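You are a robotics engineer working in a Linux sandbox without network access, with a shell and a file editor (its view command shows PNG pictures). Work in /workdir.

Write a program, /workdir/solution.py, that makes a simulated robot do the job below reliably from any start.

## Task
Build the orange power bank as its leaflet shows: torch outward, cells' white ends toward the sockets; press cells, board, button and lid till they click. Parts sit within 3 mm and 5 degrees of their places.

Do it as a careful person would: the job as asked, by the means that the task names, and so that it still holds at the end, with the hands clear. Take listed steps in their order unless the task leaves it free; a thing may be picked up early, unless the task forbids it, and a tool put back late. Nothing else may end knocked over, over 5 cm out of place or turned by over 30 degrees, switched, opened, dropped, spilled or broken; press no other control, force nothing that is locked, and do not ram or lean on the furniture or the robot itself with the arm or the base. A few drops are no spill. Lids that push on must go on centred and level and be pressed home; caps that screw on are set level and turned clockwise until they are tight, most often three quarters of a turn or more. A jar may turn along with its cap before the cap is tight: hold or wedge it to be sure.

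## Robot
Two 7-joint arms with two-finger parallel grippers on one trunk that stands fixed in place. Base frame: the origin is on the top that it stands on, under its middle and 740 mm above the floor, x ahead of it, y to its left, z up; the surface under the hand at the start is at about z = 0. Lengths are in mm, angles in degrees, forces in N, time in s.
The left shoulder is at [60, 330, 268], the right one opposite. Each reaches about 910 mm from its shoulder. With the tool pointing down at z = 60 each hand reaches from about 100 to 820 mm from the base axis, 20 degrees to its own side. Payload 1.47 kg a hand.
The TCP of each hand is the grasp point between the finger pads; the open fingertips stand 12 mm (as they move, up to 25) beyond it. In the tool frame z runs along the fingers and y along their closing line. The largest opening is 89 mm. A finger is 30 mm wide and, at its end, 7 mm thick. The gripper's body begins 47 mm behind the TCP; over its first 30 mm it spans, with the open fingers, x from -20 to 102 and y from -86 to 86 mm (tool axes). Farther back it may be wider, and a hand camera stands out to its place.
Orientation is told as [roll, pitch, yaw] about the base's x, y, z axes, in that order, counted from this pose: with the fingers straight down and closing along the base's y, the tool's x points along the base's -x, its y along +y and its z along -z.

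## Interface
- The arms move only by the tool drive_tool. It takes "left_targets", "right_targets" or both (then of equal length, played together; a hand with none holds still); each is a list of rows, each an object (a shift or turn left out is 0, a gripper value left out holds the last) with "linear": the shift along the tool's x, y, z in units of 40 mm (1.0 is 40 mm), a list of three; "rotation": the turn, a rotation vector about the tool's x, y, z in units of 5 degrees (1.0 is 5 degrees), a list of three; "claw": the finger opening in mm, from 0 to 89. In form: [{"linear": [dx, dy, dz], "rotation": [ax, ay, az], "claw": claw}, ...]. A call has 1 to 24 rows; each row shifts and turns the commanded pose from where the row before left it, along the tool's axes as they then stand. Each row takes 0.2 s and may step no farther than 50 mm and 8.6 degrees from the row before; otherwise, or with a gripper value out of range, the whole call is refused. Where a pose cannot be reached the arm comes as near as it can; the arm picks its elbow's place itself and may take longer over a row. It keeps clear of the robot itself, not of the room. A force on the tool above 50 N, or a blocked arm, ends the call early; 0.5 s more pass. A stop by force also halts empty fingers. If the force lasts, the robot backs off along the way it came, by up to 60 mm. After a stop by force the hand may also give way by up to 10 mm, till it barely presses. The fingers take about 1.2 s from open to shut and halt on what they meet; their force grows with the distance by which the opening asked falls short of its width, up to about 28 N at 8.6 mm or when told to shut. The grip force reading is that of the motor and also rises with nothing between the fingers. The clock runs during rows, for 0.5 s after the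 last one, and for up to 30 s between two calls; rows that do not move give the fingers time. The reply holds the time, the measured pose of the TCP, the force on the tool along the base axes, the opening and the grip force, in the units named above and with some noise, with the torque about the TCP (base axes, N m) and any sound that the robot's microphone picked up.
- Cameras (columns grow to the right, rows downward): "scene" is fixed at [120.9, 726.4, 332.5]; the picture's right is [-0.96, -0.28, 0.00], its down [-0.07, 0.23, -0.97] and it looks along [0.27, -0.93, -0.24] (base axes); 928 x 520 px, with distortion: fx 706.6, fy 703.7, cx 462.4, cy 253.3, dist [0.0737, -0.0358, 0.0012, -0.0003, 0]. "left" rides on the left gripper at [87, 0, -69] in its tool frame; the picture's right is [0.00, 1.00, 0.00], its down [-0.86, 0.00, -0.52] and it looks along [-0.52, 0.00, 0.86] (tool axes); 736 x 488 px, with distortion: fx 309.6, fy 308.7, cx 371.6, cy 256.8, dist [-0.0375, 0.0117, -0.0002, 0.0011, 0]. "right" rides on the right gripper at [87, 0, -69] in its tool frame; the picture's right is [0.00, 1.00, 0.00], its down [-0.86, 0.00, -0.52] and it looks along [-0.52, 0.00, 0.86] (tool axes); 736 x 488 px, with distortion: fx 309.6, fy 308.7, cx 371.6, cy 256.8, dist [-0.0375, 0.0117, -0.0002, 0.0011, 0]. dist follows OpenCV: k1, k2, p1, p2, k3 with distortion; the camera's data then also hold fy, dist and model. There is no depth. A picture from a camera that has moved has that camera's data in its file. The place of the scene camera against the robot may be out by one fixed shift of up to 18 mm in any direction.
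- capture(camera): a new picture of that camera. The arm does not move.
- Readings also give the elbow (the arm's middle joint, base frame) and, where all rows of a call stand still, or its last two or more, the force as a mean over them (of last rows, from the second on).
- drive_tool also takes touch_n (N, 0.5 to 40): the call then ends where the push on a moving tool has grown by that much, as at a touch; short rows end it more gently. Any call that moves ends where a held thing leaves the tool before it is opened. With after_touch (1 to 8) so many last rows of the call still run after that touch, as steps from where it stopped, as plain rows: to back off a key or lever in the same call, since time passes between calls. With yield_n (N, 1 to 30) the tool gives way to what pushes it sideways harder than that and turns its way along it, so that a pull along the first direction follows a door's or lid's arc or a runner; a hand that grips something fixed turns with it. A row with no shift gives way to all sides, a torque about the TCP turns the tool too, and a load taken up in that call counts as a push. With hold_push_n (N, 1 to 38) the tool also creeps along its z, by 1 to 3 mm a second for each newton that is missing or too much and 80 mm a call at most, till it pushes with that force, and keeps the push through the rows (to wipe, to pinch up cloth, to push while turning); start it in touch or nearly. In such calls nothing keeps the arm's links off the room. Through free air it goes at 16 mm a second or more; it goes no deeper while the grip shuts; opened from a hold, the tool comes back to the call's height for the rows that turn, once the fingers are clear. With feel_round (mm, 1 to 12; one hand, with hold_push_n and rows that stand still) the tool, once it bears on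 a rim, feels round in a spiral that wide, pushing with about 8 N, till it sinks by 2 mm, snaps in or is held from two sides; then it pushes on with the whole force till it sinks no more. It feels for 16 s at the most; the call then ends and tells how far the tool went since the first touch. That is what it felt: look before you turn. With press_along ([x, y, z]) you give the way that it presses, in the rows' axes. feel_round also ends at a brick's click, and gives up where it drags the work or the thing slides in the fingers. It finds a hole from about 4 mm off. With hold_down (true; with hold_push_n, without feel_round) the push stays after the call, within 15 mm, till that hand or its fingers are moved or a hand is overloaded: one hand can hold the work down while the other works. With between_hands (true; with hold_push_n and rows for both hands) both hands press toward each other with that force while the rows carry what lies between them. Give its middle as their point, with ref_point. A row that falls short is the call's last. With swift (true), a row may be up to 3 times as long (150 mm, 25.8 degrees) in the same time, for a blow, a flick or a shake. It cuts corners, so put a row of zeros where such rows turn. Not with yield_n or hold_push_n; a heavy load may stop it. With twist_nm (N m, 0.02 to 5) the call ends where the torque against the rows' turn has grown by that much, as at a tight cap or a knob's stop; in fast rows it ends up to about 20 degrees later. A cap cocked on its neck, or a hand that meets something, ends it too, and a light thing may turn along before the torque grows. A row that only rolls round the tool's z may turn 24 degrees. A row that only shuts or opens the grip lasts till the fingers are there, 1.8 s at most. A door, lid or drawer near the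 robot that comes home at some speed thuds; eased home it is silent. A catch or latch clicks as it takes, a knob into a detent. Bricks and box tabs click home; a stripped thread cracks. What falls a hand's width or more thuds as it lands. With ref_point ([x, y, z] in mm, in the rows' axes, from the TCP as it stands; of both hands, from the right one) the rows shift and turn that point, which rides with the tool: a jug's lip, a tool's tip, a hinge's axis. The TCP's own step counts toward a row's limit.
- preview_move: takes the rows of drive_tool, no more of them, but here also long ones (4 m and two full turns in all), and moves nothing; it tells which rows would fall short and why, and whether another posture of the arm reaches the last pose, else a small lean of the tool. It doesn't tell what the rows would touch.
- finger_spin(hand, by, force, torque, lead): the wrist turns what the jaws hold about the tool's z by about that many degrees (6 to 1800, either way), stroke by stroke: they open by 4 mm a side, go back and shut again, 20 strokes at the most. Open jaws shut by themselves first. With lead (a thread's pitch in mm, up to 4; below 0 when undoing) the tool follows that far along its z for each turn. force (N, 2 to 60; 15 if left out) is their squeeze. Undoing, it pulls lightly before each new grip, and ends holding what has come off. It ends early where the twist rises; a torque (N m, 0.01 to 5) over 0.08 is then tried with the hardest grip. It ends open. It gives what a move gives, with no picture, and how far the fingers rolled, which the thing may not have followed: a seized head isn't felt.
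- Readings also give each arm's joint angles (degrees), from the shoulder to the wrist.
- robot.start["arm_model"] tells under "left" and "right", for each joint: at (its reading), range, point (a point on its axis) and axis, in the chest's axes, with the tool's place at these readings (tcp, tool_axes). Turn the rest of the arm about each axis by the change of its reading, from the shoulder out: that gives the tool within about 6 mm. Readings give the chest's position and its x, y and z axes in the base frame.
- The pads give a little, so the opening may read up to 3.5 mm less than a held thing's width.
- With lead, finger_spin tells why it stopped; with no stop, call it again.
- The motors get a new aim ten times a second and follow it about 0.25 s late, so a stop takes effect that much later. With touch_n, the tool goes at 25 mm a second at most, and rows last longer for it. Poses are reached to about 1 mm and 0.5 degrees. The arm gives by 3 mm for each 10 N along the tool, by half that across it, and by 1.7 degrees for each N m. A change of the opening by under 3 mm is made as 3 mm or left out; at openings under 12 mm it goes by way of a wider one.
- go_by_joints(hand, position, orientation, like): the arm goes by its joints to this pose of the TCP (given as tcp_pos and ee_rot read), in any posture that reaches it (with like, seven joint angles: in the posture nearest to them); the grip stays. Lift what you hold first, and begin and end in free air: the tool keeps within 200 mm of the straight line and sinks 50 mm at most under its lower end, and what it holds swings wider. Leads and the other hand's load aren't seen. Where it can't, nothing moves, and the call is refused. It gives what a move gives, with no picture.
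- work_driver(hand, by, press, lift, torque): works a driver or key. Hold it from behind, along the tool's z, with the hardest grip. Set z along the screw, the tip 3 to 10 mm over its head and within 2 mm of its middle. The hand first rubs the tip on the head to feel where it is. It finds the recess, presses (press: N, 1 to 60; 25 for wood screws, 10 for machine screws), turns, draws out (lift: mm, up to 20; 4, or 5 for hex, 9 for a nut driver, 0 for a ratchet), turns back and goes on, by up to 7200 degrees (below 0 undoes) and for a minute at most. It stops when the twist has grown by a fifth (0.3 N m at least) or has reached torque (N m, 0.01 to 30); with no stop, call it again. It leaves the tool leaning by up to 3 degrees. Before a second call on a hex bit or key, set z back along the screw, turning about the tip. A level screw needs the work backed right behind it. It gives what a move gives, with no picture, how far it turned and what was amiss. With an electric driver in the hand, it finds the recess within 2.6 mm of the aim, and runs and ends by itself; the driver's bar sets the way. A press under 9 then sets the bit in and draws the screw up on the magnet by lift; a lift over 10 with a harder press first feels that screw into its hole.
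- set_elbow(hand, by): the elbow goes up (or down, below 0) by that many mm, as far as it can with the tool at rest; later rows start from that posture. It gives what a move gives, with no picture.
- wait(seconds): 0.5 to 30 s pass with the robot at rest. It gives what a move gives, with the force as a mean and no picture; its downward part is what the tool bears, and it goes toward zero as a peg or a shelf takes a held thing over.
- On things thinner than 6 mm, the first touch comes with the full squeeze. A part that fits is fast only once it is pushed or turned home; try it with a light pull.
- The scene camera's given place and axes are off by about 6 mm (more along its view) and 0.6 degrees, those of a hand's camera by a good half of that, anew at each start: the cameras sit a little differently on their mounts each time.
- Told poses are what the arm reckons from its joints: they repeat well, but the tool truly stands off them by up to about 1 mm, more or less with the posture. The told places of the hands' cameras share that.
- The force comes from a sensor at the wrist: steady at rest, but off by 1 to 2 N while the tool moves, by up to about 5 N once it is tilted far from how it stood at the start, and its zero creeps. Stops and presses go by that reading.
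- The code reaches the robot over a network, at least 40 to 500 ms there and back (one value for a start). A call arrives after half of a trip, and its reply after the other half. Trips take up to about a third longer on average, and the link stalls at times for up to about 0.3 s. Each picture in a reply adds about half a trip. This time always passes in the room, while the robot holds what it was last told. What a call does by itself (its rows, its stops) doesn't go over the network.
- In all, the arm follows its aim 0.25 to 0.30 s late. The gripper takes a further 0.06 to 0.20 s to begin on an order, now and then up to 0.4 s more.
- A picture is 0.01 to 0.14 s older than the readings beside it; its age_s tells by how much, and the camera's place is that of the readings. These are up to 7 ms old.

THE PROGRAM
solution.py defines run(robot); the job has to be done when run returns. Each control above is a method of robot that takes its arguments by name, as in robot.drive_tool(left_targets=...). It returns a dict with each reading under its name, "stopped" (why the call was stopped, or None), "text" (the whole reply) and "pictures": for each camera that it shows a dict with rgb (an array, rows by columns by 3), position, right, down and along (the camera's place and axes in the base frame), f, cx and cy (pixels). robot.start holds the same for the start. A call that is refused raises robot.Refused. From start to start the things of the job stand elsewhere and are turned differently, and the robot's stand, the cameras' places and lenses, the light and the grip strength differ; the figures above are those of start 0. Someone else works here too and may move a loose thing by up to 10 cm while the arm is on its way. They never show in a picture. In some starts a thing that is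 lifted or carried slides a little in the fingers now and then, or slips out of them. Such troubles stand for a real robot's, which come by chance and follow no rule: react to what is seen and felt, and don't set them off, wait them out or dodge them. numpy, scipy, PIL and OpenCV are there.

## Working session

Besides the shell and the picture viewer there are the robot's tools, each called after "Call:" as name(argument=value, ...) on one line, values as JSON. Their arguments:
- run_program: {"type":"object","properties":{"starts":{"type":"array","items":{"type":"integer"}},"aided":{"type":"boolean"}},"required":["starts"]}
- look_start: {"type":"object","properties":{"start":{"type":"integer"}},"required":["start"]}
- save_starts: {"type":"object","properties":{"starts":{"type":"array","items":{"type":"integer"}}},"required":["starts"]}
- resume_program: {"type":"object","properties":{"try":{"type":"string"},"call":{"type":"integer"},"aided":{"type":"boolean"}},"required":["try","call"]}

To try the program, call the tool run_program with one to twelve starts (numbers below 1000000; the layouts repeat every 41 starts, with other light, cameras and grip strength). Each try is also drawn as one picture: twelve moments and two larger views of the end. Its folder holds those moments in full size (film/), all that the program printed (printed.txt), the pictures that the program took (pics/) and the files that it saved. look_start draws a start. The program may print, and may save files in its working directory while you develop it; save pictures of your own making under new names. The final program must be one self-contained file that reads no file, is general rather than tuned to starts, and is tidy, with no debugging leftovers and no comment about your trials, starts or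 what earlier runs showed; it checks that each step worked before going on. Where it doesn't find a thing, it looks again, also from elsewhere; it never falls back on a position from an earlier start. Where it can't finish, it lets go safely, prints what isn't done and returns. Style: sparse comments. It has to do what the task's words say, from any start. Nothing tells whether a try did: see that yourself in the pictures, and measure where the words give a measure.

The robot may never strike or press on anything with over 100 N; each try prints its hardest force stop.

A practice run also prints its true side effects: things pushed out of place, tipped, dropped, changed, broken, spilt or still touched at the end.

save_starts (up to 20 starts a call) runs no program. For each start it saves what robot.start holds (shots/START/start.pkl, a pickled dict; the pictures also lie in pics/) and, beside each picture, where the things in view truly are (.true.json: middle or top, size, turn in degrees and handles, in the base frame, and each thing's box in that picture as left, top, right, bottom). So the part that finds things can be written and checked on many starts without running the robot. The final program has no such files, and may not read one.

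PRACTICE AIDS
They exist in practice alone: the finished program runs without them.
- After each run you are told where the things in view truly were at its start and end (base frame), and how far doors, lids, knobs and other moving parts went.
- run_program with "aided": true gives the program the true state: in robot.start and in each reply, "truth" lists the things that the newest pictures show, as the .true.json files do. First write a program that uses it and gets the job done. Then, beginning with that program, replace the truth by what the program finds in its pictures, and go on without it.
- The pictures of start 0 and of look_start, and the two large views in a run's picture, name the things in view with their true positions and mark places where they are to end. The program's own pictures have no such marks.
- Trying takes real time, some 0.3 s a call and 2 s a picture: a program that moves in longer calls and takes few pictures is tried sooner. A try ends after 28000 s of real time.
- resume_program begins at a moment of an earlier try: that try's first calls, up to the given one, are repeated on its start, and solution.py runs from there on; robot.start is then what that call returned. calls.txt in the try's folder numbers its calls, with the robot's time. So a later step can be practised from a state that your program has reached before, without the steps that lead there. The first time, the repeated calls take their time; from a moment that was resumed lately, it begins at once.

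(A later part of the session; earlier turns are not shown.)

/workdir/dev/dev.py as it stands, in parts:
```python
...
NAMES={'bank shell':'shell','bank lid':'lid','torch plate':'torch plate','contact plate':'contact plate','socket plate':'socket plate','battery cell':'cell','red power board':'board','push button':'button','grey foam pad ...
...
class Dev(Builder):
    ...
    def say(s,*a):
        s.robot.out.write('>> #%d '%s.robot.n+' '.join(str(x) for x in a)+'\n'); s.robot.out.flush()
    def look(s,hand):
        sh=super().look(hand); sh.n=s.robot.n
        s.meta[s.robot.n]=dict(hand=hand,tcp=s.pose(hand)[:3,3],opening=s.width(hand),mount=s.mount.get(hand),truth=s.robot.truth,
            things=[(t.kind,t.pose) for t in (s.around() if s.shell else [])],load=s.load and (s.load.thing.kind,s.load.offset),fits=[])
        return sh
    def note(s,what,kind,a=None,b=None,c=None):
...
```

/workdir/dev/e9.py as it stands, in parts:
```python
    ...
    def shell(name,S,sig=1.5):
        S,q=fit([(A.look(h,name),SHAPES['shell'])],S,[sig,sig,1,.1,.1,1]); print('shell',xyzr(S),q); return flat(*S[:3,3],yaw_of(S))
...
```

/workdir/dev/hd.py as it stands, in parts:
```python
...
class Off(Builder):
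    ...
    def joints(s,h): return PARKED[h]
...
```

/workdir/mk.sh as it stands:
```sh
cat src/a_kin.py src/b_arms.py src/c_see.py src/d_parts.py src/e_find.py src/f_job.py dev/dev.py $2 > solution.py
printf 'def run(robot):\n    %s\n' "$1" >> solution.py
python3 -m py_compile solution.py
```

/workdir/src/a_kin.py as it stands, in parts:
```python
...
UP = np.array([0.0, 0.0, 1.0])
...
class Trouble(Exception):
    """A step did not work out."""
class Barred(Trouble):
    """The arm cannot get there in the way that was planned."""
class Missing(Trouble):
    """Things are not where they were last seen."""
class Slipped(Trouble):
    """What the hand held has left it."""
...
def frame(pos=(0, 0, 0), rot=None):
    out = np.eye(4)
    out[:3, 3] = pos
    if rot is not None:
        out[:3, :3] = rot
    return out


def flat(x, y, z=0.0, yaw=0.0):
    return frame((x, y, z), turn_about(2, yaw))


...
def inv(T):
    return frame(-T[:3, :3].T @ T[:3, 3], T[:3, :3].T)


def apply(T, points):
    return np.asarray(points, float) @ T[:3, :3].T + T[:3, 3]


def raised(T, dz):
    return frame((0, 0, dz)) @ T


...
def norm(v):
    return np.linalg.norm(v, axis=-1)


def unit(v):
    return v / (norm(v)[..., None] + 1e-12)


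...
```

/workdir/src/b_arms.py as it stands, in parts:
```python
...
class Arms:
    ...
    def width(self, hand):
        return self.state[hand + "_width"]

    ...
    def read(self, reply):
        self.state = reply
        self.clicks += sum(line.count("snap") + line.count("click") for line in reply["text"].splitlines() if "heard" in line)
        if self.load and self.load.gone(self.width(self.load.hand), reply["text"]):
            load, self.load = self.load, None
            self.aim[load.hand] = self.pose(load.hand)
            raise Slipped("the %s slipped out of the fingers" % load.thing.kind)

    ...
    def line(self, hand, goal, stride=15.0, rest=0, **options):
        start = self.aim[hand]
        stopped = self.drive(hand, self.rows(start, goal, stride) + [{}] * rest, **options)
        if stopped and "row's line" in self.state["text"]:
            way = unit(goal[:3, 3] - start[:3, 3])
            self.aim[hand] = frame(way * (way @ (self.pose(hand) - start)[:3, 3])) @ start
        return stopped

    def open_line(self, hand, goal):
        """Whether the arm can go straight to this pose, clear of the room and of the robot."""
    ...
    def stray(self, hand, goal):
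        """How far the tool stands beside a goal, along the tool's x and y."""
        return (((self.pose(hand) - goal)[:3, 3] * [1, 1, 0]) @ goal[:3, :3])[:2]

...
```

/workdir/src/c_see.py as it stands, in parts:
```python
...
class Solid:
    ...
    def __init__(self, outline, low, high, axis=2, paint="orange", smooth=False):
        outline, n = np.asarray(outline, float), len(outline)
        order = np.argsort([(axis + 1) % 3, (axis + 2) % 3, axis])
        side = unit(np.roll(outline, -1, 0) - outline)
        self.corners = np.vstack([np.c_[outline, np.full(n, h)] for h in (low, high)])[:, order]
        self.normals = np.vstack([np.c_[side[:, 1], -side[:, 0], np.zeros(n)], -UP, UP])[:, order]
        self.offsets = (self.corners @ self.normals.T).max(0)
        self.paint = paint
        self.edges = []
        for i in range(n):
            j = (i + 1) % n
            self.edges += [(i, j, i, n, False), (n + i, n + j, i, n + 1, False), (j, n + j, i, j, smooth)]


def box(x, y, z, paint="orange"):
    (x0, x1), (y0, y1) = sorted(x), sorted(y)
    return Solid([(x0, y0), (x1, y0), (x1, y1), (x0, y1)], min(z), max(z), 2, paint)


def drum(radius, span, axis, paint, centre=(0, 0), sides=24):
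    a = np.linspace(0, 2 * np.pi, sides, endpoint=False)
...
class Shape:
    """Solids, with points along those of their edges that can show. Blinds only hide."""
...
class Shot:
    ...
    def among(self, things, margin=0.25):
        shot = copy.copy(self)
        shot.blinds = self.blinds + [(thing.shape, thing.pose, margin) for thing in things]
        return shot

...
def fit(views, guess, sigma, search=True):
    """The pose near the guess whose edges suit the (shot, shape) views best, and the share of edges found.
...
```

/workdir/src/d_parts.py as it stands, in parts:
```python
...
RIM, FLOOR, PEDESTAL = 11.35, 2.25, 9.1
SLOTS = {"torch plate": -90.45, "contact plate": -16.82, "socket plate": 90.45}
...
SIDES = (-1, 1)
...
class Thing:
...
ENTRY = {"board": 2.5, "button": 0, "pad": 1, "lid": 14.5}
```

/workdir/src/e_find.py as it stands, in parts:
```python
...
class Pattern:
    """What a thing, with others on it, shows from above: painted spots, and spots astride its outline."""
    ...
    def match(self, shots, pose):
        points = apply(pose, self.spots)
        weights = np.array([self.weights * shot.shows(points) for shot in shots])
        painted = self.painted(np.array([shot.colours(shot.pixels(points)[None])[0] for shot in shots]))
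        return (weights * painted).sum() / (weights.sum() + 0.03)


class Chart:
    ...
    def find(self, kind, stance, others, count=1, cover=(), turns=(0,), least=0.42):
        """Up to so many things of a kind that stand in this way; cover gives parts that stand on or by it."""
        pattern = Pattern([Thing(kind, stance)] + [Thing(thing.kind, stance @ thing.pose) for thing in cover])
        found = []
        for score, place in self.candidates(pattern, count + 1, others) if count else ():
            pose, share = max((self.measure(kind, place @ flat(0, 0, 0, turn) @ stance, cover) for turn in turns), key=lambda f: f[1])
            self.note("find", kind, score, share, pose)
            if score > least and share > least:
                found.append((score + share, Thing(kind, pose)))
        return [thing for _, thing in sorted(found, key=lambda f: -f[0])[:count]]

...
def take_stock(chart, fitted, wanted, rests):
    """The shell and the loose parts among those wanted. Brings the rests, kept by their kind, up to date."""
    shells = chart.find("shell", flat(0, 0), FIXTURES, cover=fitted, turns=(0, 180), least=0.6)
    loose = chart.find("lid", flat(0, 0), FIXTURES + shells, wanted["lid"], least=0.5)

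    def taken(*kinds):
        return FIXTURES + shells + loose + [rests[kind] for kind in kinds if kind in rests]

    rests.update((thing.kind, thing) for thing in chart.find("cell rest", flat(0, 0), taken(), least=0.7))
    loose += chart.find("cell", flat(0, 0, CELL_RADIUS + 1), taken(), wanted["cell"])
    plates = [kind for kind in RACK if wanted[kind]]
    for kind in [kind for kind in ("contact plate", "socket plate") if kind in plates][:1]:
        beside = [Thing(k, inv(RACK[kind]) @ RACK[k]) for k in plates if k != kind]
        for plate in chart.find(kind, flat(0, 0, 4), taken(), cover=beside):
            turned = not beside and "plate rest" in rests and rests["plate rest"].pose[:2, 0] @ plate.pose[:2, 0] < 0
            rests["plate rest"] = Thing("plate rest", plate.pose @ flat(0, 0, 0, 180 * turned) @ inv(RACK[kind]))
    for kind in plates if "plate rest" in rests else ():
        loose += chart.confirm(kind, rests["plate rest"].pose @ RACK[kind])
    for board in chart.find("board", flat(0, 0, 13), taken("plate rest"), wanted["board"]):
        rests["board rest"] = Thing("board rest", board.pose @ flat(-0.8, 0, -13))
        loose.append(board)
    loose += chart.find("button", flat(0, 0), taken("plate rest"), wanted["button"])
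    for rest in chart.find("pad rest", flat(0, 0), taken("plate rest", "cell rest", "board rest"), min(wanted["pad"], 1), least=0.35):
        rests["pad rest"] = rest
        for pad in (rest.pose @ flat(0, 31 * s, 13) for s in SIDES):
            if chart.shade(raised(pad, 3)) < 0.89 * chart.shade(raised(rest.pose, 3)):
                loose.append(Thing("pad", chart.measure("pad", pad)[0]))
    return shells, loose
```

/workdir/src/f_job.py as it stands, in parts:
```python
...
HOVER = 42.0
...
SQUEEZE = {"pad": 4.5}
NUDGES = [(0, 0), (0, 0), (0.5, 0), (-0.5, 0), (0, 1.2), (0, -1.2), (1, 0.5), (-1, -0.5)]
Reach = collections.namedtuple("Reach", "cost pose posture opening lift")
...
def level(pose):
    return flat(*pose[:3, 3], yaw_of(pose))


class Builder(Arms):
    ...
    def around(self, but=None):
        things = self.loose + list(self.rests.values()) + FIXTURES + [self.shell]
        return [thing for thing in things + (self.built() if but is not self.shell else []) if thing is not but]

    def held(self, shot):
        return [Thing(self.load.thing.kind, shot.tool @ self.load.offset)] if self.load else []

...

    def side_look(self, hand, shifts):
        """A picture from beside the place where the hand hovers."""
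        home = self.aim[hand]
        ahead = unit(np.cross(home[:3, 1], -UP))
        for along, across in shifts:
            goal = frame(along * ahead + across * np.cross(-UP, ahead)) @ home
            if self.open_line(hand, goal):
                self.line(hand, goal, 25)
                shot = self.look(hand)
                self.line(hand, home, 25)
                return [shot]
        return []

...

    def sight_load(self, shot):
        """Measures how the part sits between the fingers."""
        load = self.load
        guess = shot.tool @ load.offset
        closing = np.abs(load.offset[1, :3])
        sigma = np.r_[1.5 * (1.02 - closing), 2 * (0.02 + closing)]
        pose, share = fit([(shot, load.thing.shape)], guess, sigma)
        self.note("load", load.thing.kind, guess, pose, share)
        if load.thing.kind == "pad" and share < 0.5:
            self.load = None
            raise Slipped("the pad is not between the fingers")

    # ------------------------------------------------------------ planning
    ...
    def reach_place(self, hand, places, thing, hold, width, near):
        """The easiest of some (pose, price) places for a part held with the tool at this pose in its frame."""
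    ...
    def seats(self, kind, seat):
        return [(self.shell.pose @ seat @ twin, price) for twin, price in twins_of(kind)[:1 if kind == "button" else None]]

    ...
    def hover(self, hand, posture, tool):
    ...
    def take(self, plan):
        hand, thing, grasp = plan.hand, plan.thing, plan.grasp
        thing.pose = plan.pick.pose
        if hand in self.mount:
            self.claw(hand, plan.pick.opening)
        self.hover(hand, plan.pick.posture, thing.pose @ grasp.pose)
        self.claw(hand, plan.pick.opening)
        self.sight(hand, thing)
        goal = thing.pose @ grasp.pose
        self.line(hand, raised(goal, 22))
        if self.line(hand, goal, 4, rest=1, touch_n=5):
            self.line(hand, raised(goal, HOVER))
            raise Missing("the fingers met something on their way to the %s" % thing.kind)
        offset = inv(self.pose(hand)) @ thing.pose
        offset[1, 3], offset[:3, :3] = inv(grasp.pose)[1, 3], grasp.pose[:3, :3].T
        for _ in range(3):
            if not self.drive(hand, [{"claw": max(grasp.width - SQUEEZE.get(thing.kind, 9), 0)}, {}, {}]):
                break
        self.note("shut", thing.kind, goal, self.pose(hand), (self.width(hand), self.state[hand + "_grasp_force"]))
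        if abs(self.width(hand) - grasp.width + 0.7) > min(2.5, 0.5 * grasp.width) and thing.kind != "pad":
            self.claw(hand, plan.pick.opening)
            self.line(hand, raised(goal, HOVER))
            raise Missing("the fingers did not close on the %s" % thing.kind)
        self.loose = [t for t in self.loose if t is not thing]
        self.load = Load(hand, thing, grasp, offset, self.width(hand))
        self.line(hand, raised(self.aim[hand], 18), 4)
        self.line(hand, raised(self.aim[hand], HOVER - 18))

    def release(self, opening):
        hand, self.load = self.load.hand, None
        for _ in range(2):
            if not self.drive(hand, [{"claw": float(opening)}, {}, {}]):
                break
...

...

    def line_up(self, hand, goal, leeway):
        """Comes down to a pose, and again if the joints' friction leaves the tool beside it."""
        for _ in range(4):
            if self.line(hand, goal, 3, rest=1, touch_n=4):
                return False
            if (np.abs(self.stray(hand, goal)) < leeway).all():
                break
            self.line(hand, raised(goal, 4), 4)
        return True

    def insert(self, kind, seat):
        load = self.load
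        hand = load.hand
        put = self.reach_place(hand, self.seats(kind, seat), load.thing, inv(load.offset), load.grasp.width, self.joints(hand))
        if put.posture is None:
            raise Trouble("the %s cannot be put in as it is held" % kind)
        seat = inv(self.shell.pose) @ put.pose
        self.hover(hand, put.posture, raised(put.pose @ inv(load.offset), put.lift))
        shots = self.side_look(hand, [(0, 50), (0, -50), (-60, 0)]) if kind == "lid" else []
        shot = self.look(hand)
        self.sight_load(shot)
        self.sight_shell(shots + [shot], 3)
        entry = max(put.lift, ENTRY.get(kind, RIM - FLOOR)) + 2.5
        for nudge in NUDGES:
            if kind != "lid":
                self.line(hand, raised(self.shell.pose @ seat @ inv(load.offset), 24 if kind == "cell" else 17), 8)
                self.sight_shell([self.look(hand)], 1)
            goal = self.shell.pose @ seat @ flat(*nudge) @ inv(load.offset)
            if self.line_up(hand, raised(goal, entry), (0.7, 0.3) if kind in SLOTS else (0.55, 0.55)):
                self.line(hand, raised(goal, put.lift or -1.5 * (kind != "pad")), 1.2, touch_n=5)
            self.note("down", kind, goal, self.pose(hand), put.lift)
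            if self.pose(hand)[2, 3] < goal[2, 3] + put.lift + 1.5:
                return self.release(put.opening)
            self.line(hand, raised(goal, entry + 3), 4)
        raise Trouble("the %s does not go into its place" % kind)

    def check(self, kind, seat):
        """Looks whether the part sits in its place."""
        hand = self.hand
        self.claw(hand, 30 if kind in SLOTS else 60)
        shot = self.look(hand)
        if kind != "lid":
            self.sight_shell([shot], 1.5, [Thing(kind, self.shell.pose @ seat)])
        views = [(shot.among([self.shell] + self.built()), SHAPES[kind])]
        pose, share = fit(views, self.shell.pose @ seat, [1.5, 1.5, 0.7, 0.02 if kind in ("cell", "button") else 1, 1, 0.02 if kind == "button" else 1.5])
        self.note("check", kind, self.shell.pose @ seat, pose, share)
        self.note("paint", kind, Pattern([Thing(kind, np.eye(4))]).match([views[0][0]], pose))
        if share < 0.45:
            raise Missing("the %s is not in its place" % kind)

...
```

View /workdir/pics/a1.png

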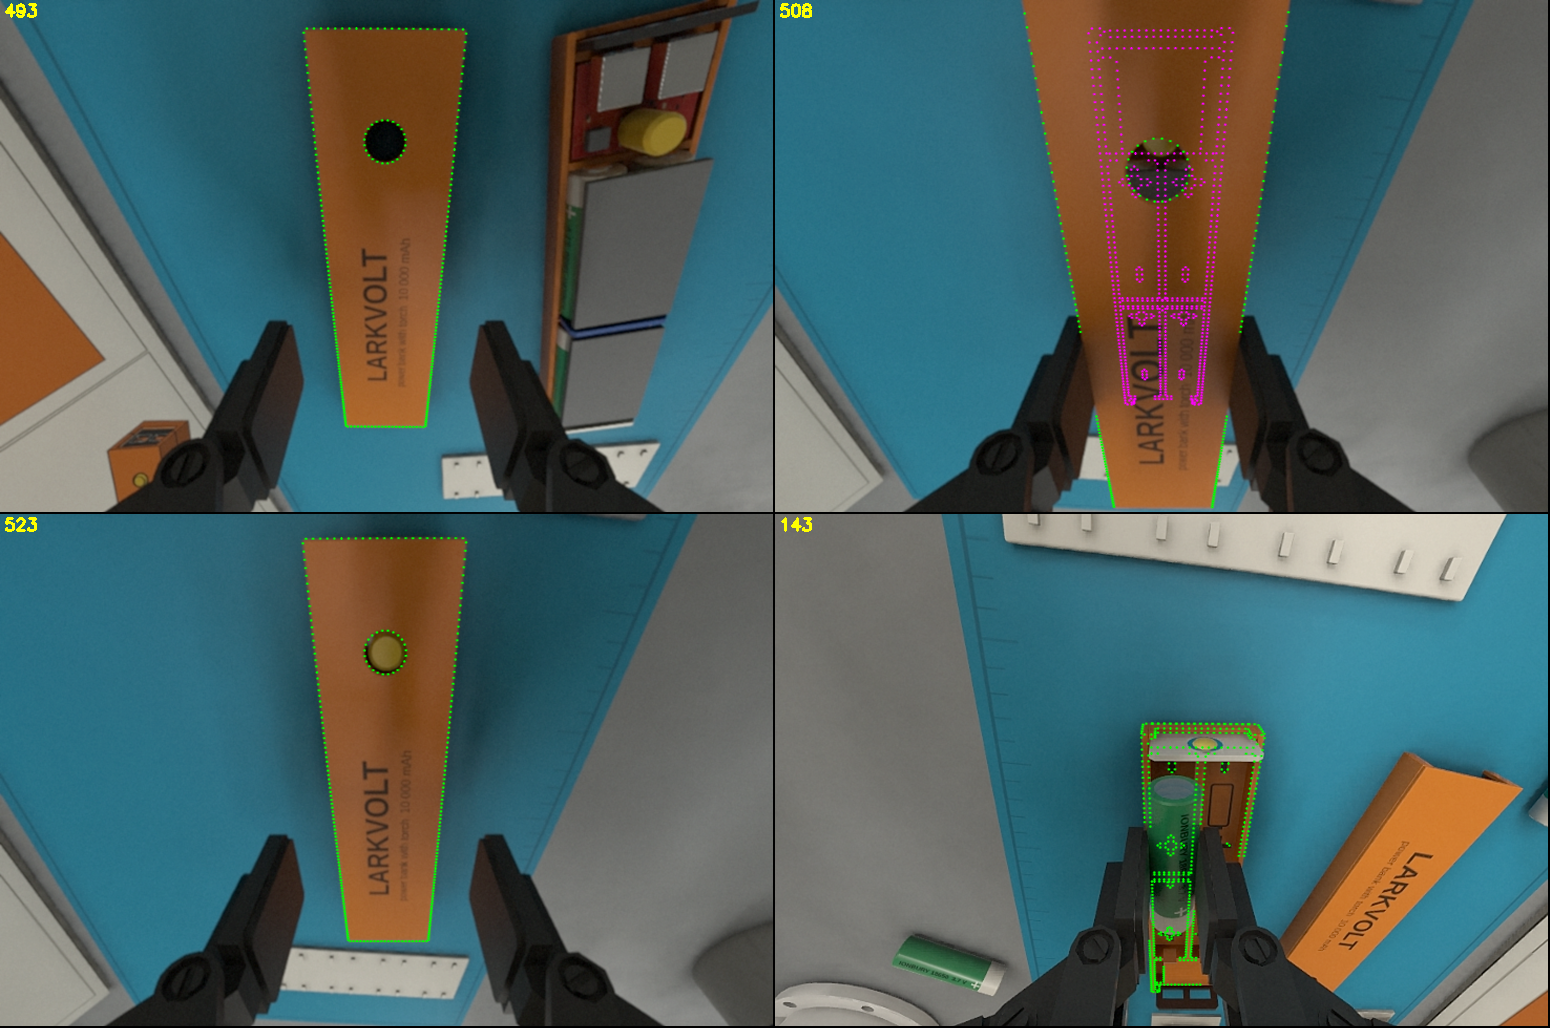

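```bash
cd /workdir && python3 - <<'E'
import re
def sub(f,a,b,n=1):
    s=open(f).read(); assert s.count(a)>=1,(f,a); open(f,'w').write(s.replace(a,b,n))
c='src/c_see.py'
sub(c,'''(j, n + j, i, j, smooth)]

''','''(j, n + j, i, j, smooth)]

    def moved(self, T):
        solid = copy.copy(self)
        solid.corners, solid.normals = apply(T, self.corners), self.normals @ T[:3, :3].T
        solid.offsets = (solid.corners @ solid.normals.T).max(0)
        return solid

''')
f='src/f_job.py'
s=open(f).read()
a=s.index('    def side_look(self'); b=s.index('    def sight_load(self')
s=s[:a]+'''    def side_looks(self, hand, shifts, count):
        """Pictures from beside the place where the hand hovers, one from each side at most."""
        home, shots, sides = self.aim[hand], [], set()
        ahead = unit(np.cross(home[:3, 1], -UP))
        for (along, across), side in itertools.product(shifts, SIDES):
            goal = frame(along * ahead + side * across * np.cross(-UP, ahead)) @ home
            if len(shots) < count and side not in sides and self.open_line(hand, goal):
                self.line(hand, goal, 25)
                shots.append(self.look(hand))
                self.line(hand, home, 25)
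                sides.add(side)
        return shots

    def sight(self, hand, thing):
        """Measures a loose part from the hovering hand."""
        shots = self.side_looks(hand, SIDE_VIEWS, 1 + (thing.kind in SLOTS)) + [self.look(hand)]
        shots = [shot.among(self.around(thing) + (self.built() if thing is self.shell else [])) for shot in shots]
        sigma = {"button": (3, 3, 1.5, 0.02, 0.02, 0.02), "cell": (3, 3, 2, 0.02, 1, 3)}.get(thing.kind, (3, 3, 1.5, 0.02, 0.02, 3))
        pose, share = fit([(shot, thing.shape) for shot in shots], thing.pose, sigma)
        self.note("sight", thing.kind, thing.pose, pose, share)
        if thing.kind in ("cell", "board", "lid"):
            pattern = Pattern([Thing(thing.kind, np.eye(4))])
            self.note("way", thing.kind, pattern.match(shots, pose), pattern.match(shots, pose @ flat(0, 0, 0, 180)))
            if share > 0.5 and pattern.match(shots, pose @ flat(0, 0, 0, 180)) > pattern.match(shots, pose) + 0.1:
                thing.pose = level(pose) @ flat(0, 0, 0, 180)
                raise Barred("the %s lies the other way round" % thing.kind)
        if share < 0.5:
            raise Missing("the %s is not where it was" % thing.kind)
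        thing.pose = pose

    def sight_shell(self, shots, doubt, cover=()):
        """Measures the shell; once it is full, together with the parts that stand out of it."""
        built = self.built()
        views = [(shot.among(built + self.held(shot) + list(cover), 1.0), self.shell.shape) for shot in shots]
        for thing, placed in zip(self.fitted, built):
            if len(built) > 10 and (thing.kind in SLOTS or thing.kind == "button"):
                others = [t for t in built if t is not placed] + [self.shell]
                shape = Shape([solid.moved(thing.pose) for solid in thing.shape.solids], 3.0)
                views += [(shot.among(others + self.held(shot), 0.4), shape) for shot in shots]
        pose, share = fit(views, self.shell.pose, [doubt, doubt, 0.8, 0.1, 0.1, doubt / 2])
        self.note("shell", "", self.shell.pose, pose, share)
        if share < 0.6:
            raise Missing("the shell is not where it was")
        self.shell.pose = level(pose)

'''+s[b:]
open(f,'w').write(s)
sub(f,'''NUDGES = [''','''SIDE_VIEWS = [(-55, 42), (-25, 45), (10, 45), (-55, 0), (35, 0)]
LID_VIEWS = [(-10, 80), (-45, 76), (25, 76), (-10, 68), (-70, 68), (50, 68)]
NUDGES = [''')
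sub(f,"NUDGES = [(0, 0), (0, 0), (0.5, 0), (-0.5, 0), (0, 1.2), (0, -1.2), (1, 0.5), (-1, -0.5)]","NUDGES = [(0, 0), (0, 0), (0, 1.2), (0, -1.2), (0.6, 0), (-0.6, 0), (0, 2.4), (0, -2.4)]")
sub(f,'''        if load.thing.kind == "pad" and share < 0.5:
            self.load = None
            raise Slipped("the pad is not between the fingers")
''','')
sub(f,'''        if abs(self.width(hand) - grasp.width + 0.7) > min(2.5, 0.5 * grasp.width) and thing.kind != "pad":''',
'''        if abs(self.width(hand) - grasp.width + (2 if thing.kind == "pad" else 0.7)) > min(2, 0.5 * grasp.width):''')
sub(f,'''        self.line(hand, raised(self.aim[hand], 18), 4)
        self.line(hand, raised(self.aim[hand], HOVER - 18))
''','''        self.sight_load(self.look(hand))
        self.line(hand, raised(self.aim[hand], 18), 4)
        self.line(hand, raised(self.aim[hand], HOVER - 18))
''')
s=open(f).read()
a=s.index('    def line_up(self'); b=s.index('    def check(self')
s=s[:a]+'''    def line_up(self, hand, goal, leeway):
        """Comes down to a pose, and again if the joints' friction leaves the tool beside it. Tells whether it came freely."""
        aim = goal
        for tries_left in range(4, -1, -1):
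            if self.line(hand, aim, 3, rest=1, touch_n=4):
                return False
            if (np.abs(self.stray(hand, goal)) < leeway).all() or not tries_left:
                return True
            aim = frame(0.7 * (goal - self.pose(hand))[:3, 3] * [1, 1, 0]) @ aim
            self.line(hand, raised(aim, 4), 4)

    def insert(self, kind, seat):
        load = self.load
        hand = load.hand
        put = self.reach_place(hand, self.seats(kind, seat), load.thing, inv(load.offset), load.grasp.width, self.joints(hand))
        if put.posture is None:
            raise Trouble("the %s cannot be put in as it is held" % kind)
        seat = inv(self.shell.pose) @ put.pose
        self.hover(hand, put.posture, raised(put.pose @ inv(load.offset), put.lift))
        entry = max(put.lift, ENTRY.get(kind, RIM - FLOOR)) + 2.5
        for i, nudge in enumerate(NUDGES):
            if i == 0 or kind == "lid":
                self.line(hand, raised(self.shell.pose @ seat @ inv(load.offset), HOVER), 8)
                shots = self.side_looks(hand, LID_VIEWS, 2) if kind == "lid" else []
                shot = self.look(hand)
                self.sight_load(shot)
                self.sight_shell(shots + [shot], 2.5)
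            if kind != "lid":
                self.line(hand, raised(self.shell.pose @ seat @ inv(load.offset), 24 if kind == "cell" else 17), 8)
                self.sight_shell([self.look(hand)], 1)
            goal = self.shell.pose @ seat @ flat(*nudge) @ inv(load.offset)
            if self.line_up(hand, raised(goal, entry), (0.5, 0.25) if kind in SLOTS else (0.45, 0.45)):
                self.line(hand, raised(self.aim[hand], (put.lift or -1.5 * (kind != "pad")) - entry), 1.2, touch_n=5)
            self.note("down", kind, goal, self.pose(hand), put.lift)
            if self.pose(hand)[2, 3] < goal[2, 3] + put.lift + 1.5:
                return self.release(put.opening)
            self.line(hand, raised(goal, entry + 3), 4)
        raise Trouble("the %s does not go into its place" % kind)

'''+s[b:]
open(f,'w').write(s)
sub('src/e_find.py','turns=(0, 180), least=0.6)','turns=(0, 180), least=0.6 - 0.025 * len(fitted))')
sub('src/e_find.py','if score > least and share > least:','if score > least and share > max(least, 0.42):')
d='dev/dev.py'
sub(d,'''    def look(s,hand):''','''    def read(s,reply):
        load=s.load
        try: super().read(reply)
        finally:
            if load:
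                tool=s.pose(load.hand); T=[t for t in reply.get('truth',[]) if any(n in t['name'] and v==load.thing.kind for n,v in NAMES.items())]
                if T:
                    t=min(T,key=lambda t:norm(np.array(t['centre'])-tool[:3,3])); v=np.r_[apply(inv(tool),t['centre']),t['tilt']]
                    if not hasattr(load,'v'): load.v=v
                    if norm(v-load.v)>1.6 and norm((v-load.v)[:3])<40: s.say('SLIDE',load.thing.kind,v-load.v,'w',s.width(load.hand)); load.v=v
    def look(s,hand):''')
E
python3 - <<'E'
import json
t=json.load(open('/workdir/shots/0/pics/000_left.true.json'))['things']; print(t[0])
E
sh mk.sh 'attempt(Dev(robot))'
```

```text
{'name': 'orange bank shell', 'centre': [265.0, -91.0, 6.0], 'size': [188.0, 46.0, 12.0], 'yaw': -22.0, 'tilt': 0, 'foot_top_z': [0.0, 12.0], 'box': [165, -2, 229, 147]}
```

Call:
run_program(starts=[0,2,5,1,3,4,6,7,8,9], aided=true)

```text
start 0: the program ran to its end; ended at 377 s after 362 calls; force stops 0; side effects: pb cell2 is still touched; picture: runs/028_start0/film.png
truly, at the start (base frame, mm): orange bank shell middle [265.0, -91.0, 6.0], turned -22.0 degrees; white torch plate middle [197.0, -272.0, 15.0], turned -84.0 degrees; blue contact plate middle [200.0, -310.0, 15.0], turned -84.0 degrees; black socket plate middle [204.0, -348.0, 15.0], turned -84.0 degrees; grey foam pad middle [414.0, -305.0, 15.0], turned -90.0 degrees; grey foam pad middle [476.0, -305.0, 15.0], turned -90.0 degrees; green battery cell middle [274.0, 172.0, 9.0], turned -159.0 degrees; green battery cell middle [124.0, -39.0, 9.0], turned 173.0 degrees; green battery cell middle [203.0, -30.0, 9.0], turned -18.0 degrees; green battery cell middle [360.0, 73.0, 9.0], turned -111.0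 degrees; red power board middle [299.0, -207.0, 17.0], turned -82.0 degrees; yellow push button middle [342.0, -270.0, 7.0], turned -123.0 degrees; orange bank lid middle [449.0, -82.0, 7.0], turned -71.0 degrees; foam pad rest middle [445.0, -305.0, 7.0], turned -90.0 degrees; power board rest middle [299.0, -206.0, 7.0], turned -82.0 degrees; leaflet middle [615.0, -147.0, 133.0], turned -91.0 degrees
truly, at the end (base frame, mm): orange bank shell middle [271.0, -89.0, 6.0], turned -24.0 degrees; white torch plate middle [188.0, -53.0, 14.0], turned -24.0 degrees; blue contact plate middle [256.0, -83.0, 14.0], turned -24.0 degrees; black socket plate middle [354.0, -126.0, 14.0], turned -24.0 degrees; grey foam pad middle [414.0, -305.0, 15.0], turned -90.0 degrees; grey foam pad middle [476.0, -305.0, 15.0], turned -90.0 degrees; green battery cell middle [284.0, -107.0, 12.0], turned -24.0 degrees; green battery cell middle [227.0, -58.0, 12.0], turned -24.0 degrees; green battery cell middle [205.0, -23.0, 52.0], turned -19.0 degrees; green battery cell middle [218.0, -78.0, 12.0], turned -24.0 degrees; red power board middle [299.0, -207.0, 17.0], turned -82.0 degrees; yellow push button middle [342.0, -270.0, 7.0], turned -123.0 degrees; orange bank lid middle [449.0, -82.0, 7.0], turned -71.0 degrees; white cell rest middle [229.0, 46.0, 3.0], turned -105.0 degrees; power board rest middle [299.0, -206.0, 7.0], turned -82.0 degrees; grey plate rest middle [200.0, -310.0, 5.0], turned -84.0 degrees
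TROUBLE the cell is not in

start 2: the program ran to its end; ended at 685 s after 551 calls; force stops 0; side effects: none; picture: runs/028_start2/film.png
truly, at the start (base frame, mm): orange bank shell middle [125.0, -162.0, 6.0], turned -100.0 degrees; white torch plate middle [257.0, -269.0, 15.0], turned -96.0 degrees; blue contact plate middle [253.0, -307.0, 15.0], turned -96.0 degrees; black socket plate middle [249.0, -345.0, 15.0], turned -96.0 degrees; grey foam pad middle [359.0, -370.0, 15.0], turned -95.0 degrees; grey foam pad middle [421.0, -376.0, 15.0], turned -95.0 degrees; green battery cell middle [419.0, -67.0, 9.0], turned 85.0 degrees; green battery cell middle [155.0, 92.0, 9.0], turned -54.0 degrees; green battery cell middle [248.0, -189.0, 9.0], turned 109.0 degrees; green battery cell middle [308.0, -117.0, 9.0], turned -85.0 degrees; red power board middle [435.0, -191.0, 17.0], turned -71.0 degrees; yellow push button middle [371.0, -277.0, 7.0], turned -64.0 degrees; orange bank lid middle [453.0, 148.0, 7.0], turned 15.0 degrees; leaflet middle [619.0, -130.0, 133.0], turned -90.0 degrees; foam pad rest middle [390.0, -373.0, 7.0], turned -95.0 degrees; white cell rest middle [305.0, 45.0, 3.0], turned -90.0 degrees
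truly, at the end (base frame, mm): orange bank shell middle [143.0, -145.0, 6.0], turned -85.0 degrees; white torch plate middle [135.0, -54.0, 14.0], turned -85.0 degrees; blue contact plate middle [142.0, -128.0, 14.0], turned -85.0 degrees; black socket plate middle [150.0, -235.0, 14.0], turned -85.0 degrees; grey foam pad middle [359.0, -370.0, 15.0], turned -95.0 degrees; grey foam pad middle [421.0, -376.0, 15.0], turned -95.0 degrees; green battery cell middle [149.0, -91.0, 12.0], turned -85.0 degrees; green battery cell middle [155.0, -163.0, 12.0], turned -85.0 degrees; green battery cell middle [133.0, -165.0, 12.0], turned -85.0 degrees; green battery cell middle [127.0, -93.0, 12.0], turned -85.0 degrees; red power board middle [149.0, -216.0, 14.0], turned -84.0 degrees; yellow push button middle [146.0, -209.0, 21.0], turned 174.0 degrees; orange bank lid middle [453.0, 148.0, 7.0], turned 15.0 degrees; grey plate rest middle [253.0, -307.0, 5.0], turned -96.0 degrees; power board rest middle [435.0, -190.0, 7.0], turned -71.0 degrees; foam pad rest middle [390.0, -373.0, 7.0], turned -95.0 degrees
TROUBLE the button does not click

start 5: the program ran to its end; ended at 253 s after 152 calls; force stops 0; side effects: pb ports is still touched; picture: runs/028_start5/film.png
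truly, at the start (base frame, mm): orange bank shell middle [280.0, -376.0, 6.0], turned 149.0 degrees; white torch plate middle [246.0, -536.0, 15.0], turned -90.0 degrees; blue contact plate middle [246.0, -574.0, 15.0], turned -90.0 degrees; black socket plate middle [246.0, -612.0, 15.0], turned -90.0 degrees; grey foam pad middle [317.0, -684.0, 15.0], turned -87.0 degrees; grey foam pad middle [379.0, -682.0, 15.0], turned -87.0 degrees; green battery cell middle [141.0, -572.0, 9.0], turned -28.0 degrees; green battery cell middle [162.0, -245.0, 9.0], turned 4.0 degrees; green battery cell middle [456.0, -259.0, 9.0], turned 26.0 degrees; green battery cell middle [290.0, -152.0, 9.0], turned -151.0 degrees; red power board middle [335.0, -545.0, 17.0], turned -86.0 degrees; yellow push button middle [258.0, -658.0, 7.0], turned -84.0 degrees; orange bank lid middle [440.0, -470.0, 7.0], turned 81.0 degrees; grey plate rest middle [246.0, -574.0, 5.0], turned -90.0 degrees; purple back cover middle [325.0, 150.0, 35.0], turned -90.0 degrees; power board rest middle [335.0, -545.0, 7.0], turned -86.0 degrees
truly, at the end (base frame, mm): orange bank shell middle [280.0, -376.0, 6.0], turned 149.0 degrees; white torch plate middle [358.0, -423.0, 14.0], turned 149.0 degrees; blue contact plate middle [295.0, -385.0, 14.0], turned 149.0 degrees; black socket plate middle [441.0, -510.0, 137.0], turned -145.0 degrees; grey foam pad middle [317.0, -684.0, 15.0], turned -87.0 degrees; grey foam pad middle [379.0, -682.0, 15.0], turned -87.0 degrees; green battery cell middle [141.0, -572.0, 9.0], turned -28.0 degrees; green battery cell middle [162.0, -245.0, 9.0], turned 4.0 degrees; green battery cell middle [456.0, -259.0, 9.0], turned 26.0 degrees; green battery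 cell middle [290.0, -152.0, 9.0], turned -151.0 degrees; red power board middle [335.0, -545.0, 17.0], turned -86.0 degrees; yellow push button middle [258.0, -658.0, 7.0], turned -84.0 degrees; orange bank lid middle [440.0, -470.0, 7.0], turned 81.0 degrees; power board rest middle [335.0, -545.0, 7.0], turned -86.0 degrees; leaflet middle [615.0, -422.0, 133.0], turned -90.0 degrees; foam pad rest middle [348.0, -683.0, 7.0], turned -87.0 degrees
TROUBLE the socket plate cannot be put in as it is held

start 1: the program ran to its end; ended at 798 s after 508 calls; force stops 0; side effects: pb board is still touched; picture: runs/028_start1/film.png
truly, at the start (base frame, mm): orange bank shell middle [266.0, -167.0, 6.0], turned -5.0 degrees; white torch plate middle [227.0, -338.0, 15.0], turned -99.0 degrees; blue contact plate middle [221.0, -375.0, 15.0], turned -99.0 degrees; black socket plate middle [216.0, -413.0, 15.0], turned -99.0 degrees; grey foam pad middle [418.0, -359.0, 15.0], turned -87.0 degrees; grey foam pad middle [480.0, -357.0, 15.0], turned -87.0 degrees; green battery cell middle [277.0, -263.0, 9.0], turned 17.0 degrees; green battery cell middle [475.0, -51.0, 9.0], turned 105.0 degrees; green battery cell middle [164.0, 18.0, 9.0], turned -40.0 degrees; green battery cell middle [260.0, 78.0, 9.0], turned 175.0 degrees; red power board middle [321.0, -345.0, 17.0], turned -76.0 degrees; yellow push button middle [450.0, -472.0, 7.0], turned 137.0 degrees; orange bank lid middle [408.0, -182.0, 7.0], turned -89.0 degrees; power board rest middle [321.0, -344.0, 7.0], turned -76.0 degrees; grey plate rest middle [221.0, -375.0, 5.0], turned -99.0 degrees; leaflet middle [622.0, -166.0, 133.0], turned -91.0 degrees
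truly, at the end (base frame, mm): orange bank shell middle [268.0, -165.0, 6.0], turned -4.0 degrees; white torch plate middle [178.0, -159.0, 14.0], turned -4.0 degrees; blue contact plate middle [251.0, -164.0, 14.0], turned -3.0 degrees; black socket plate middle [358.0, -171.0, 14.0], turned -4.0 degrees; grey foam pad middle [418.0, -359.0, 15.0], turned -87.0 degrees; grey foam pad middle [480.0, -357.0, 15.0], turned -87.0 degrees; green battery cell middle [214.0, -173.0, 12.0], turned -3.0 degrees; green battery cell middle [215.0, -151.0, 12.0], turned -4.0 degrees; green battery cell middle [287.0, -155.0, 12.0], turned -4.0 degrees; green battery cell middle [286.0, -177.0, 12.0], turned -4.0 degrees; red power board middle [339.0, -172.0, 22.0], turned -2.0 degrees; orange bank lid middle [408.0, -182.0, 7.0], turned -89.0 degrees; white cell rest middle [305.0, -5.0, 3.0], turned -90.0 degrees; power board rest middle [321.0, -344.0, 7.0], turned -76.0 degrees; foam pad rest middle [449.0, -358.0, 7.0], turned -87.0 degrees; grey plate rest middle [221.0, -375.0, 5.0], turned -99.0 degrees
TROUBLE the board does not go into its place

start 3: the program ran to its end; ended at 166 s after 114 calls; force stops 0; side effects: pb bridge is still touched; picture: runs/028_start3/film.png
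truly, at the start (base frame, mm): orange bank shell middle [236.0, -368.0, 6.0], turned 42.0 degrees; white torch plate middle [219.0, -506.0, 15.0], turned -103.0 degrees; blue contact plate middle [210.0, -543.0, 15.0], turned -103.0 degrees; black socket plate middle [202.0, -580.0, 15.0], turned -103.0 degrees; grey foam pad middle [364.0, -555.0, 15.0], turned -90.0 degrees; grey foam pad middle [426.0, -555.0, 15.0], turned -90.0 degrees; green battery cell middle [125.0, -145.0, 9.0], turned -57.0 degrees; green battery cell middle [81.0, -501.0, 9.0], turned 65.0 degrees; green battery cell middle [277.0, -89.0, 9.0], turned 140.0 degrees; green battery cell middle [434.0, -458.0, 9.0], turned -94.0 degrees; red power board middle [295.0, -539.0, 17.0], turned -93.0 degrees; yellow push button middle [214.0, -647.0, 7.0], turned -47.0 degrees; orange bank lid middle [372.0, -382.0, 7.0], turned -89.0 degrees; leaflet middle [569.0, 200.0, 133.0], turned -90.0 degrees; grey plate rest middle [210.0, -543.0, 5.0], turned -103.0 degrees; purple back cover middle [275.0, 200.0, 35.0], turned -90.0 degrees
truly, at the end (base frame, mm): orange bank shell middle [235.0, -368.0, 6.0], turned 42.0 degrees; white torch plate middle [168.0, -429.0, 14.0], turned 43.0 degrees; blue contact plate middle [445.0, -495.0, 158.0], turned -44.0 degrees; black socket plate middle [202.0, -580.0, 15.0], turned -103.0 degrees; grey foam pad middle [364.0, -555.0, 15.0], turned -90.0 degrees; grey foam pad middle [426.0, -555.0, 15.0], turned -90.0 degrees; green battery cell middle [125.0, -145.0, 9.0], turned -57.0 degrees; green battery cell middle [81.0, -501.0, 9.0], turned 65.0 degrees; green battery cell middle [277.0, -89.0, 9.0], turned 140.0 degrees; green battery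 cell middle [434.0, -458.0, 9.0], turned -94.0 degrees; red power board middle [295.0, -539.0, 17.0], turned -93.0 degrees; yellow push button middle [214.0, -647.0, 7.0], turned -47.0 degrees; orange bank lid middle [372.0, -382.0, 7.0], turned -89.0 degrees; foam pad rest middle [395.0, -555.0, 7.0], turned -90.0 degrees; leaflet middle [567.0, -400.0, 133.0], turned -92.0 degrees; power board rest middle [295.0, -539.0, 7.0], turned -93.0 degrees
TROUBLE the contact plate cannot be put in as it is held

start 4: the program ran to its end; ended at 179 s after 120 calls; force stops 0; side effects: pb torch is still touched; picture: runs/028_start4/film.png
truly, at the start (base frame, mm): orange bank shell middle [328.0, -119.0, 6.0], turned -89.0 degrees; white torch plate middle [192.0, -199.0, 15.0], turned -87.0 degrees; blue contact plate middle [194.0, -237.0, 15.0], turned -87.0 degrees; black socket plate middle [196.0, -275.0, 15.0], turned -87.0 degrees; grey foam pad middle [408.0, -188.0, 15.0], turned -86.0 degrees; grey foam pad middle [470.0, -184.0, 15.0], turned -86.0 degrees; green battery cell middle [334.0, 22.0, 13.0], turned 128.0 degrees; green battery cell middle [153.0, -58.0, 9.0], turned -143.0 degrees; green battery cell middle [245.0, -129.0, 9.0], turned 59.0 degrees; green battery cell middle [169.0, 106.0, 9.0], turned -1.0 degrees; red power board middle [292.0, -309.0, 17.0], turned -63.0 degrees; yellow push button middle [130.0, -222.0, 7.0], turned 35.0 degrees; orange bank lid middle [455.0, 23.0, 7.0], turned -93.0 degrees; white cell rest middle [333.0, 42.0, 3.0], turned -87.0 degrees; foam pad rest middle [439.0, -186.0, 7.0], turned -86.0 degrees; leaflet middle [619.0, -130.0, 133.0], turned -90.0 degrees
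truly, at the end (base frame, mm): orange bank shell middle [327.0, -121.0, 6.0], turned -88.0 degrees; white torch plate middle [320.0, -31.0, 27.0], turned -88.0 degrees; blue contact plate middle [194.0, -238.0, 15.0], turned -87.0 degrees; black socket plate middle [196.0, -276.0, 15.0], turned -86.0 degrees; grey foam pad middle [408.0, -188.0, 15.0], turned -86.0 degrees; grey foam pad middle [470.0, -184.0, 15.0], turned -86.0 degrees; green battery cell middle [334.0, 22.0, 13.0], turned 128.0 degrees; green battery cell middle [153.0, -58.0, 9.0], turned -143.0 degrees; green battery cell middle [245.0, -129.0, 9.0], turned 59.0 degrees; green battery cell middle [169.0, 106.0, 9.0], turned -1.0 degrees; red power board middle [292.0, -309.0, 17.0], turned -63.0 degrees; yellow push button middle [130.0, -222.0, 7.0], turned 35.0 degrees; orange bank lid middle [455.0, 23.0, 7.0], turned -93.0 degrees; white cell rest middle [333.0, 42.0, 3.0], turned -87.0 degrees; foam pad rest middle [439.0, -186.0, 7.0], turned -86.0 degrees; grey plate rest middle [194.0, -238.0, 5.0], turned -87.0 degrees
TROUBLE the torch plate does not go into its place

start 6: the program ran to its end; ended at 524 s after 399 calls; force stops 0; side effects: none; picture: runs/028_start6/film.png
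truly, at the start (base frame, mm): orange bank shell middle [203.0, -122.0, 6.0], turned -138.0 degrees; white torch plate middle [252.0, -306.0, 15.0], turned -107.0 degrees; blue contact plate middle [241.0, -343.0, 15.0], turned -107.0 degrees; black socket plate middle [231.0, -379.0, 15.0], turned -107.0 degrees; grey foam pad middle [421.0, -204.0, 15.0], turned -94.0 degrees; grey foam pad middle [483.0, -208.0, 15.0], turned -94.0 degrees; green battery cell middle [335.0, 186.0, 9.0], turned -166.0 degrees; green battery cell middle [296.0, 121.0, 9.0], turned -111.0 degrees; green battery cell middle [370.0, 103.0, 11.0], turned -97.0 degrees; green battery cell middle [142.0, 78.0, 9.0], turned -132.0 degrees; red power board middle [344.0, -237.0, 17.0], turned -97.0 degrees; yellow push button middle [336.0, -367.0, 7.0], turned 28.0 degrees; orange bank lid middle [441.0, 65.0, 7.0], turned -93.0 degrees; foam pad rest middle [452.0, -206.0, 7.0], turned -94.0 degrees; power board rest middle [344.0, -236.0, 7.0], turned -97.0 degrees; leaflet middle [619.0, -118.0, 133.0], turned -90.0 degrees
truly, at the end (base frame, mm): orange bank shell middle [197.0, -125.0, 6.0], turned -139.0 degrees; white torch plate middle [266.0, -66.0, 14.0], turned -139.0 degrees; blue contact plate middle [210.0, -114.0, 14.0], turned -139.0 degrees; black socket plate middle [129.0, -184.0, 14.0], turned -139.0 degrees; grey foam pad middle [421.0, -204.0, 15.0], turned -94.0 degrees; grey foam pad middle [483.0, -208.0, 15.0], turned -94.0 degrees; green battery cell middle [189.0, -146.0, 17.0], turned -138.0 degrees; green battery cell middle [230.0, -81.0, 12.0], turned -139.0 degrees; green battery cell middle [245.0, -98.0, 12.0], turned -139.0 degrees; green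 battery cell middle [176.0, -129.0, 12.0], turned -139.0 degrees; red power board middle [344.0, -237.0, 17.0], turned -97.0 degrees; yellow push button middle [336.0, -367.0, 7.0], turned 28.0 degrees; orange bank lid middle [441.0, 65.0, 7.0], turned -93.0 degrees; power board rest middle [344.0, -236.0, 7.0], turned -97.0 degrees; grey plate rest middle [242.0, -340.0, 5.0], turned -107.0 degrees; white cell rest middle [305.0, 45.0, 3.0], turned -90.0 degrees
TROUBLE the cell does not click

start 7: the program ran to its end; ended at 817 s after 622 calls; force stops 0; side effects: none; picture: runs/028_start7/film.png
truly, at the start (base frame, mm): orange bank shell middle [177.0, -87.0, 6.0], turned 9.0 degrees; white torch plate middle [200.0, -253.0, 15.0], turned -76.0 degrees; blue contact plate middle [209.0, -290.0, 15.0], turned -76.0 degrees; black socket plate middle [217.0, -327.0, 15.0], turned -76.0 degrees; grey foam pad middle [381.0, -363.0, 15.0], turned -93.0 degrees; grey foam pad middle [443.0, -366.0, 15.0], turned -93.0 degrees; green battery cell middle [203.0, -176.0, 9.0], turned -133.0 degrees; green battery cell middle [316.0, -62.0, 9.0], turned -95.0 degrees; green battery cell middle [161.0, 40.0, 9.0], turned 17.0 degrees; green battery cell middle [337.0, -174.0, 9.0], turned 107.0 degrees; red power board middle [328.0, -259.0, 17.0], turned -93.0 degrees; yellow push button middle [313.0, -331.0, 7.0], turned 133.0 degrees; orange bank lid middle [440.0, -85.0, 7.0], turned 84.0 degrees; leaflet middle [617.0, -101.0, 133.0], turned -92.0 degrees; white cell rest middle [305.0, 45.0, 3.0], turned -90.0 degrees; grey plate rest middle [209.0, -290.0, 5.0], turned -76.0 degrees
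truly, at the end (base frame, mm): orange bank shell middle [177.0, -86.0, 6.0], turned 9.0 degrees; red power board middle [248.0, -75.0, 14.0], turned 10.0 degrees; yellow push button middle [239.0, -76.0, 21.0], turned 20.0 degrees; orange bank lid middle [177.0, -86.0, 20.0], turned 9.0 degrees; leaflet middle [619.0, 450.0, 133.0], turned -90.0 degrees
DONE

start 8: the program ran to its end; ended at 165 s after 109 calls; force stops 0; side effects: pb bridge is still touched; picture: runs/028_start8/film.png
truly, at the start (base frame, mm): orange bank shell middle [285.0, 93.0, 6.0], turned -180.0 degrees; white torch plate middle [183.0, -359.0, 15.0], turned -86.0 degrees; blue contact plate middle [186.0, -397.0, 15.0], turned -86.0 degrees; black socket plate middle [188.0, -435.0, 15.0], turned -86.0 degrees; grey foam pad middle [326.0, -493.0, 15.0], turned -85.0 degrees; grey foam pad middle [388.0, -487.0, 15.0], turned -85.0 degrees; green battery cell middle [253.0, -154.0, 9.0], turned -128.0 degrees; green battery cell middle [289.0, -217.0, 9.0], turned 169.0 degrees; green battery cell middle [453.0, -105.0, 9.0], turned 87.0 degrees; green battery cell middle [372.0, -192.0, 9.0], turned -19.0 degrees; red power board middle [396.0, -380.0, 17.0], turned -89.0 degrees; yellow push button middle [232.0, -224.0, 7.0], turned -120.0 degrees; orange bank lid middle [368.0, -290.0, 7.0], turned 173.0 degrees; foam pad rest middle [357.0, -490.0, 7.0], turned -85.0 degrees; power board rest middle [396.0, -379.0, 7.0], turned -89.0 degrees; leaflet middle [616.0, -237.0, 133.0], turned -90.0 degrees
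truly, at the end (base frame, mm): orange bank shell middle [285.0, 93.0, 6.0], turned -180.0 degrees; white torch plate middle [375.0, 93.0, 14.0], turned -180.0 degrees; blue contact plate middle [285.0, -109.0, 80.0], turned -65.0 degrees; black socket plate middle [188.0, -435.0, 15.0], turned -86.0 degrees; grey foam pad middle [326.0, -493.0, 15.0], turned -85.0 degrees; grey foam pad middle [388.0, -487.0, 15.0], turned -85.0 degrees; green battery cell middle [253.0, -154.0, 9.0], turned -128.0 degrees; green battery cell middle [289.0, -217.0, 9.0], turned 169.0 degrees; green battery cell middle [453.0, -105.0, 9.0], turned 87.0 degrees; green battery cell middle [372.0, -192.0, 9.0], turned -19.0 degrees; red power board middle [396.0, -380.0, 17.0], turned -89.0 degrees; yellow push button middle [232.0, -224.0, 7.0], turned -120.0 degrees; orange bank lid middle [368.0, -290.0, 7.0], turned 173.0 degrees; white cell rest middle [305.0, -55.0, 3.0], turned -90.0 degrees; power board rest middle [396.0, -379.0, 7.0], turned -89.0 degrees; grey plate rest middle [186.0, -397.0, 5.0], turned -86.0 degrees
TROUBLE the contact plate cannot be put in as it is held

start 9: the program ran to its end; ended at 554 s after 493 calls; force stops 0; side effects: pb button is still touched; picture: runs/028_start9/film.png
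truly, at the start (base frame, mm): orange bank shell middle [143.0, -123.0, 6.0], turned 152.0 degrees; white torch plate middle [174.0, -254.0, 15.0], turned -96.0 degrees; blue contact plate middle [170.0, -291.0, 15.0], turned -96.0 degrees; black socket plate middle [165.0, -329.0, 15.0], turned -96.0 degrees; grey foam pad middle [366.0, -303.0, 15.0], turned -86.0 degrees; grey foam pad middle [428.0, -299.0, 15.0], turned -86.0 degrees; green battery cell middle [218.0, 59.0, 13.0], turned -76.0 degrees; green battery cell middle [383.0, 82.0, 9.0], turned 22.0 degrees; green battery cell middle [289.0, 148.0, 9.0], turned -151.0 degrees; green battery cell middle [120.0, 114.0, 9.0], turned 7.0 degrees; red power board middle [259.0, -244.0, 17.0], turned -74.0 degrees; yellow push button middle [284.0, -67.0, 7.0], turned 21.0 degrees; orange bank lid middle [389.0, -119.0, 7.0], turned -94.0 degrees; leaflet middle [568.0, -130.0, 133.0], turned -91.0 degrees; foam pad rest middle [397.0, -301.0, 7.0], turned -86.0 degrees; white cell rest middle [258.0, 29.0, 3.0], turned -86.0 degrees
truly, at the end (base frame, mm): orange bank shell middle [138.0, -122.0, 6.0], turned 152.0 degrees; white torch plate middle [218.0, -164.0, 14.0], turned 152.0 degrees; blue contact plate middle [153.0, -130.0, 14.0], turned 153.0 degrees; black socket plate middle [58.0, -80.0, 14.0], turned 152.0 degrees; grey foam pad middle [366.0, -303.0, 15.0], turned -86.0 degrees; grey foam pad middle [428.0, -299.0, 15.0], turned -86.0 degrees; green battery cell middle [180.0, -156.0, 12.0], turned 152.0 degrees; green battery cell middle [190.0, -137.0, 12.0], turned 152.0 degrees; green battery cell middle [126.0, -103.0, 12.0], turned 152.0 degrees; green battery cell middle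 [116.0, -123.0, 12.0], turned 152.0 degrees; red power board middle [75.0, -88.0, 14.0], turned 152.0 degrees; yellow push button middle [83.0, -90.0, 25.0], turned -3.0 degrees; orange bank lid middle [389.0, -119.0, 7.0], turned -94.0 degrees; white cell rest middle [258.0, 29.0, 3.0], turned -86.0 degrees; grey plate rest middle [170.0, -291.0, 5.0], turned -96.0 degrees; power board rest middle [259.0, -243.0, 7.0], turned -74.0 degrees
TROUBLE the button does not go into its place
```

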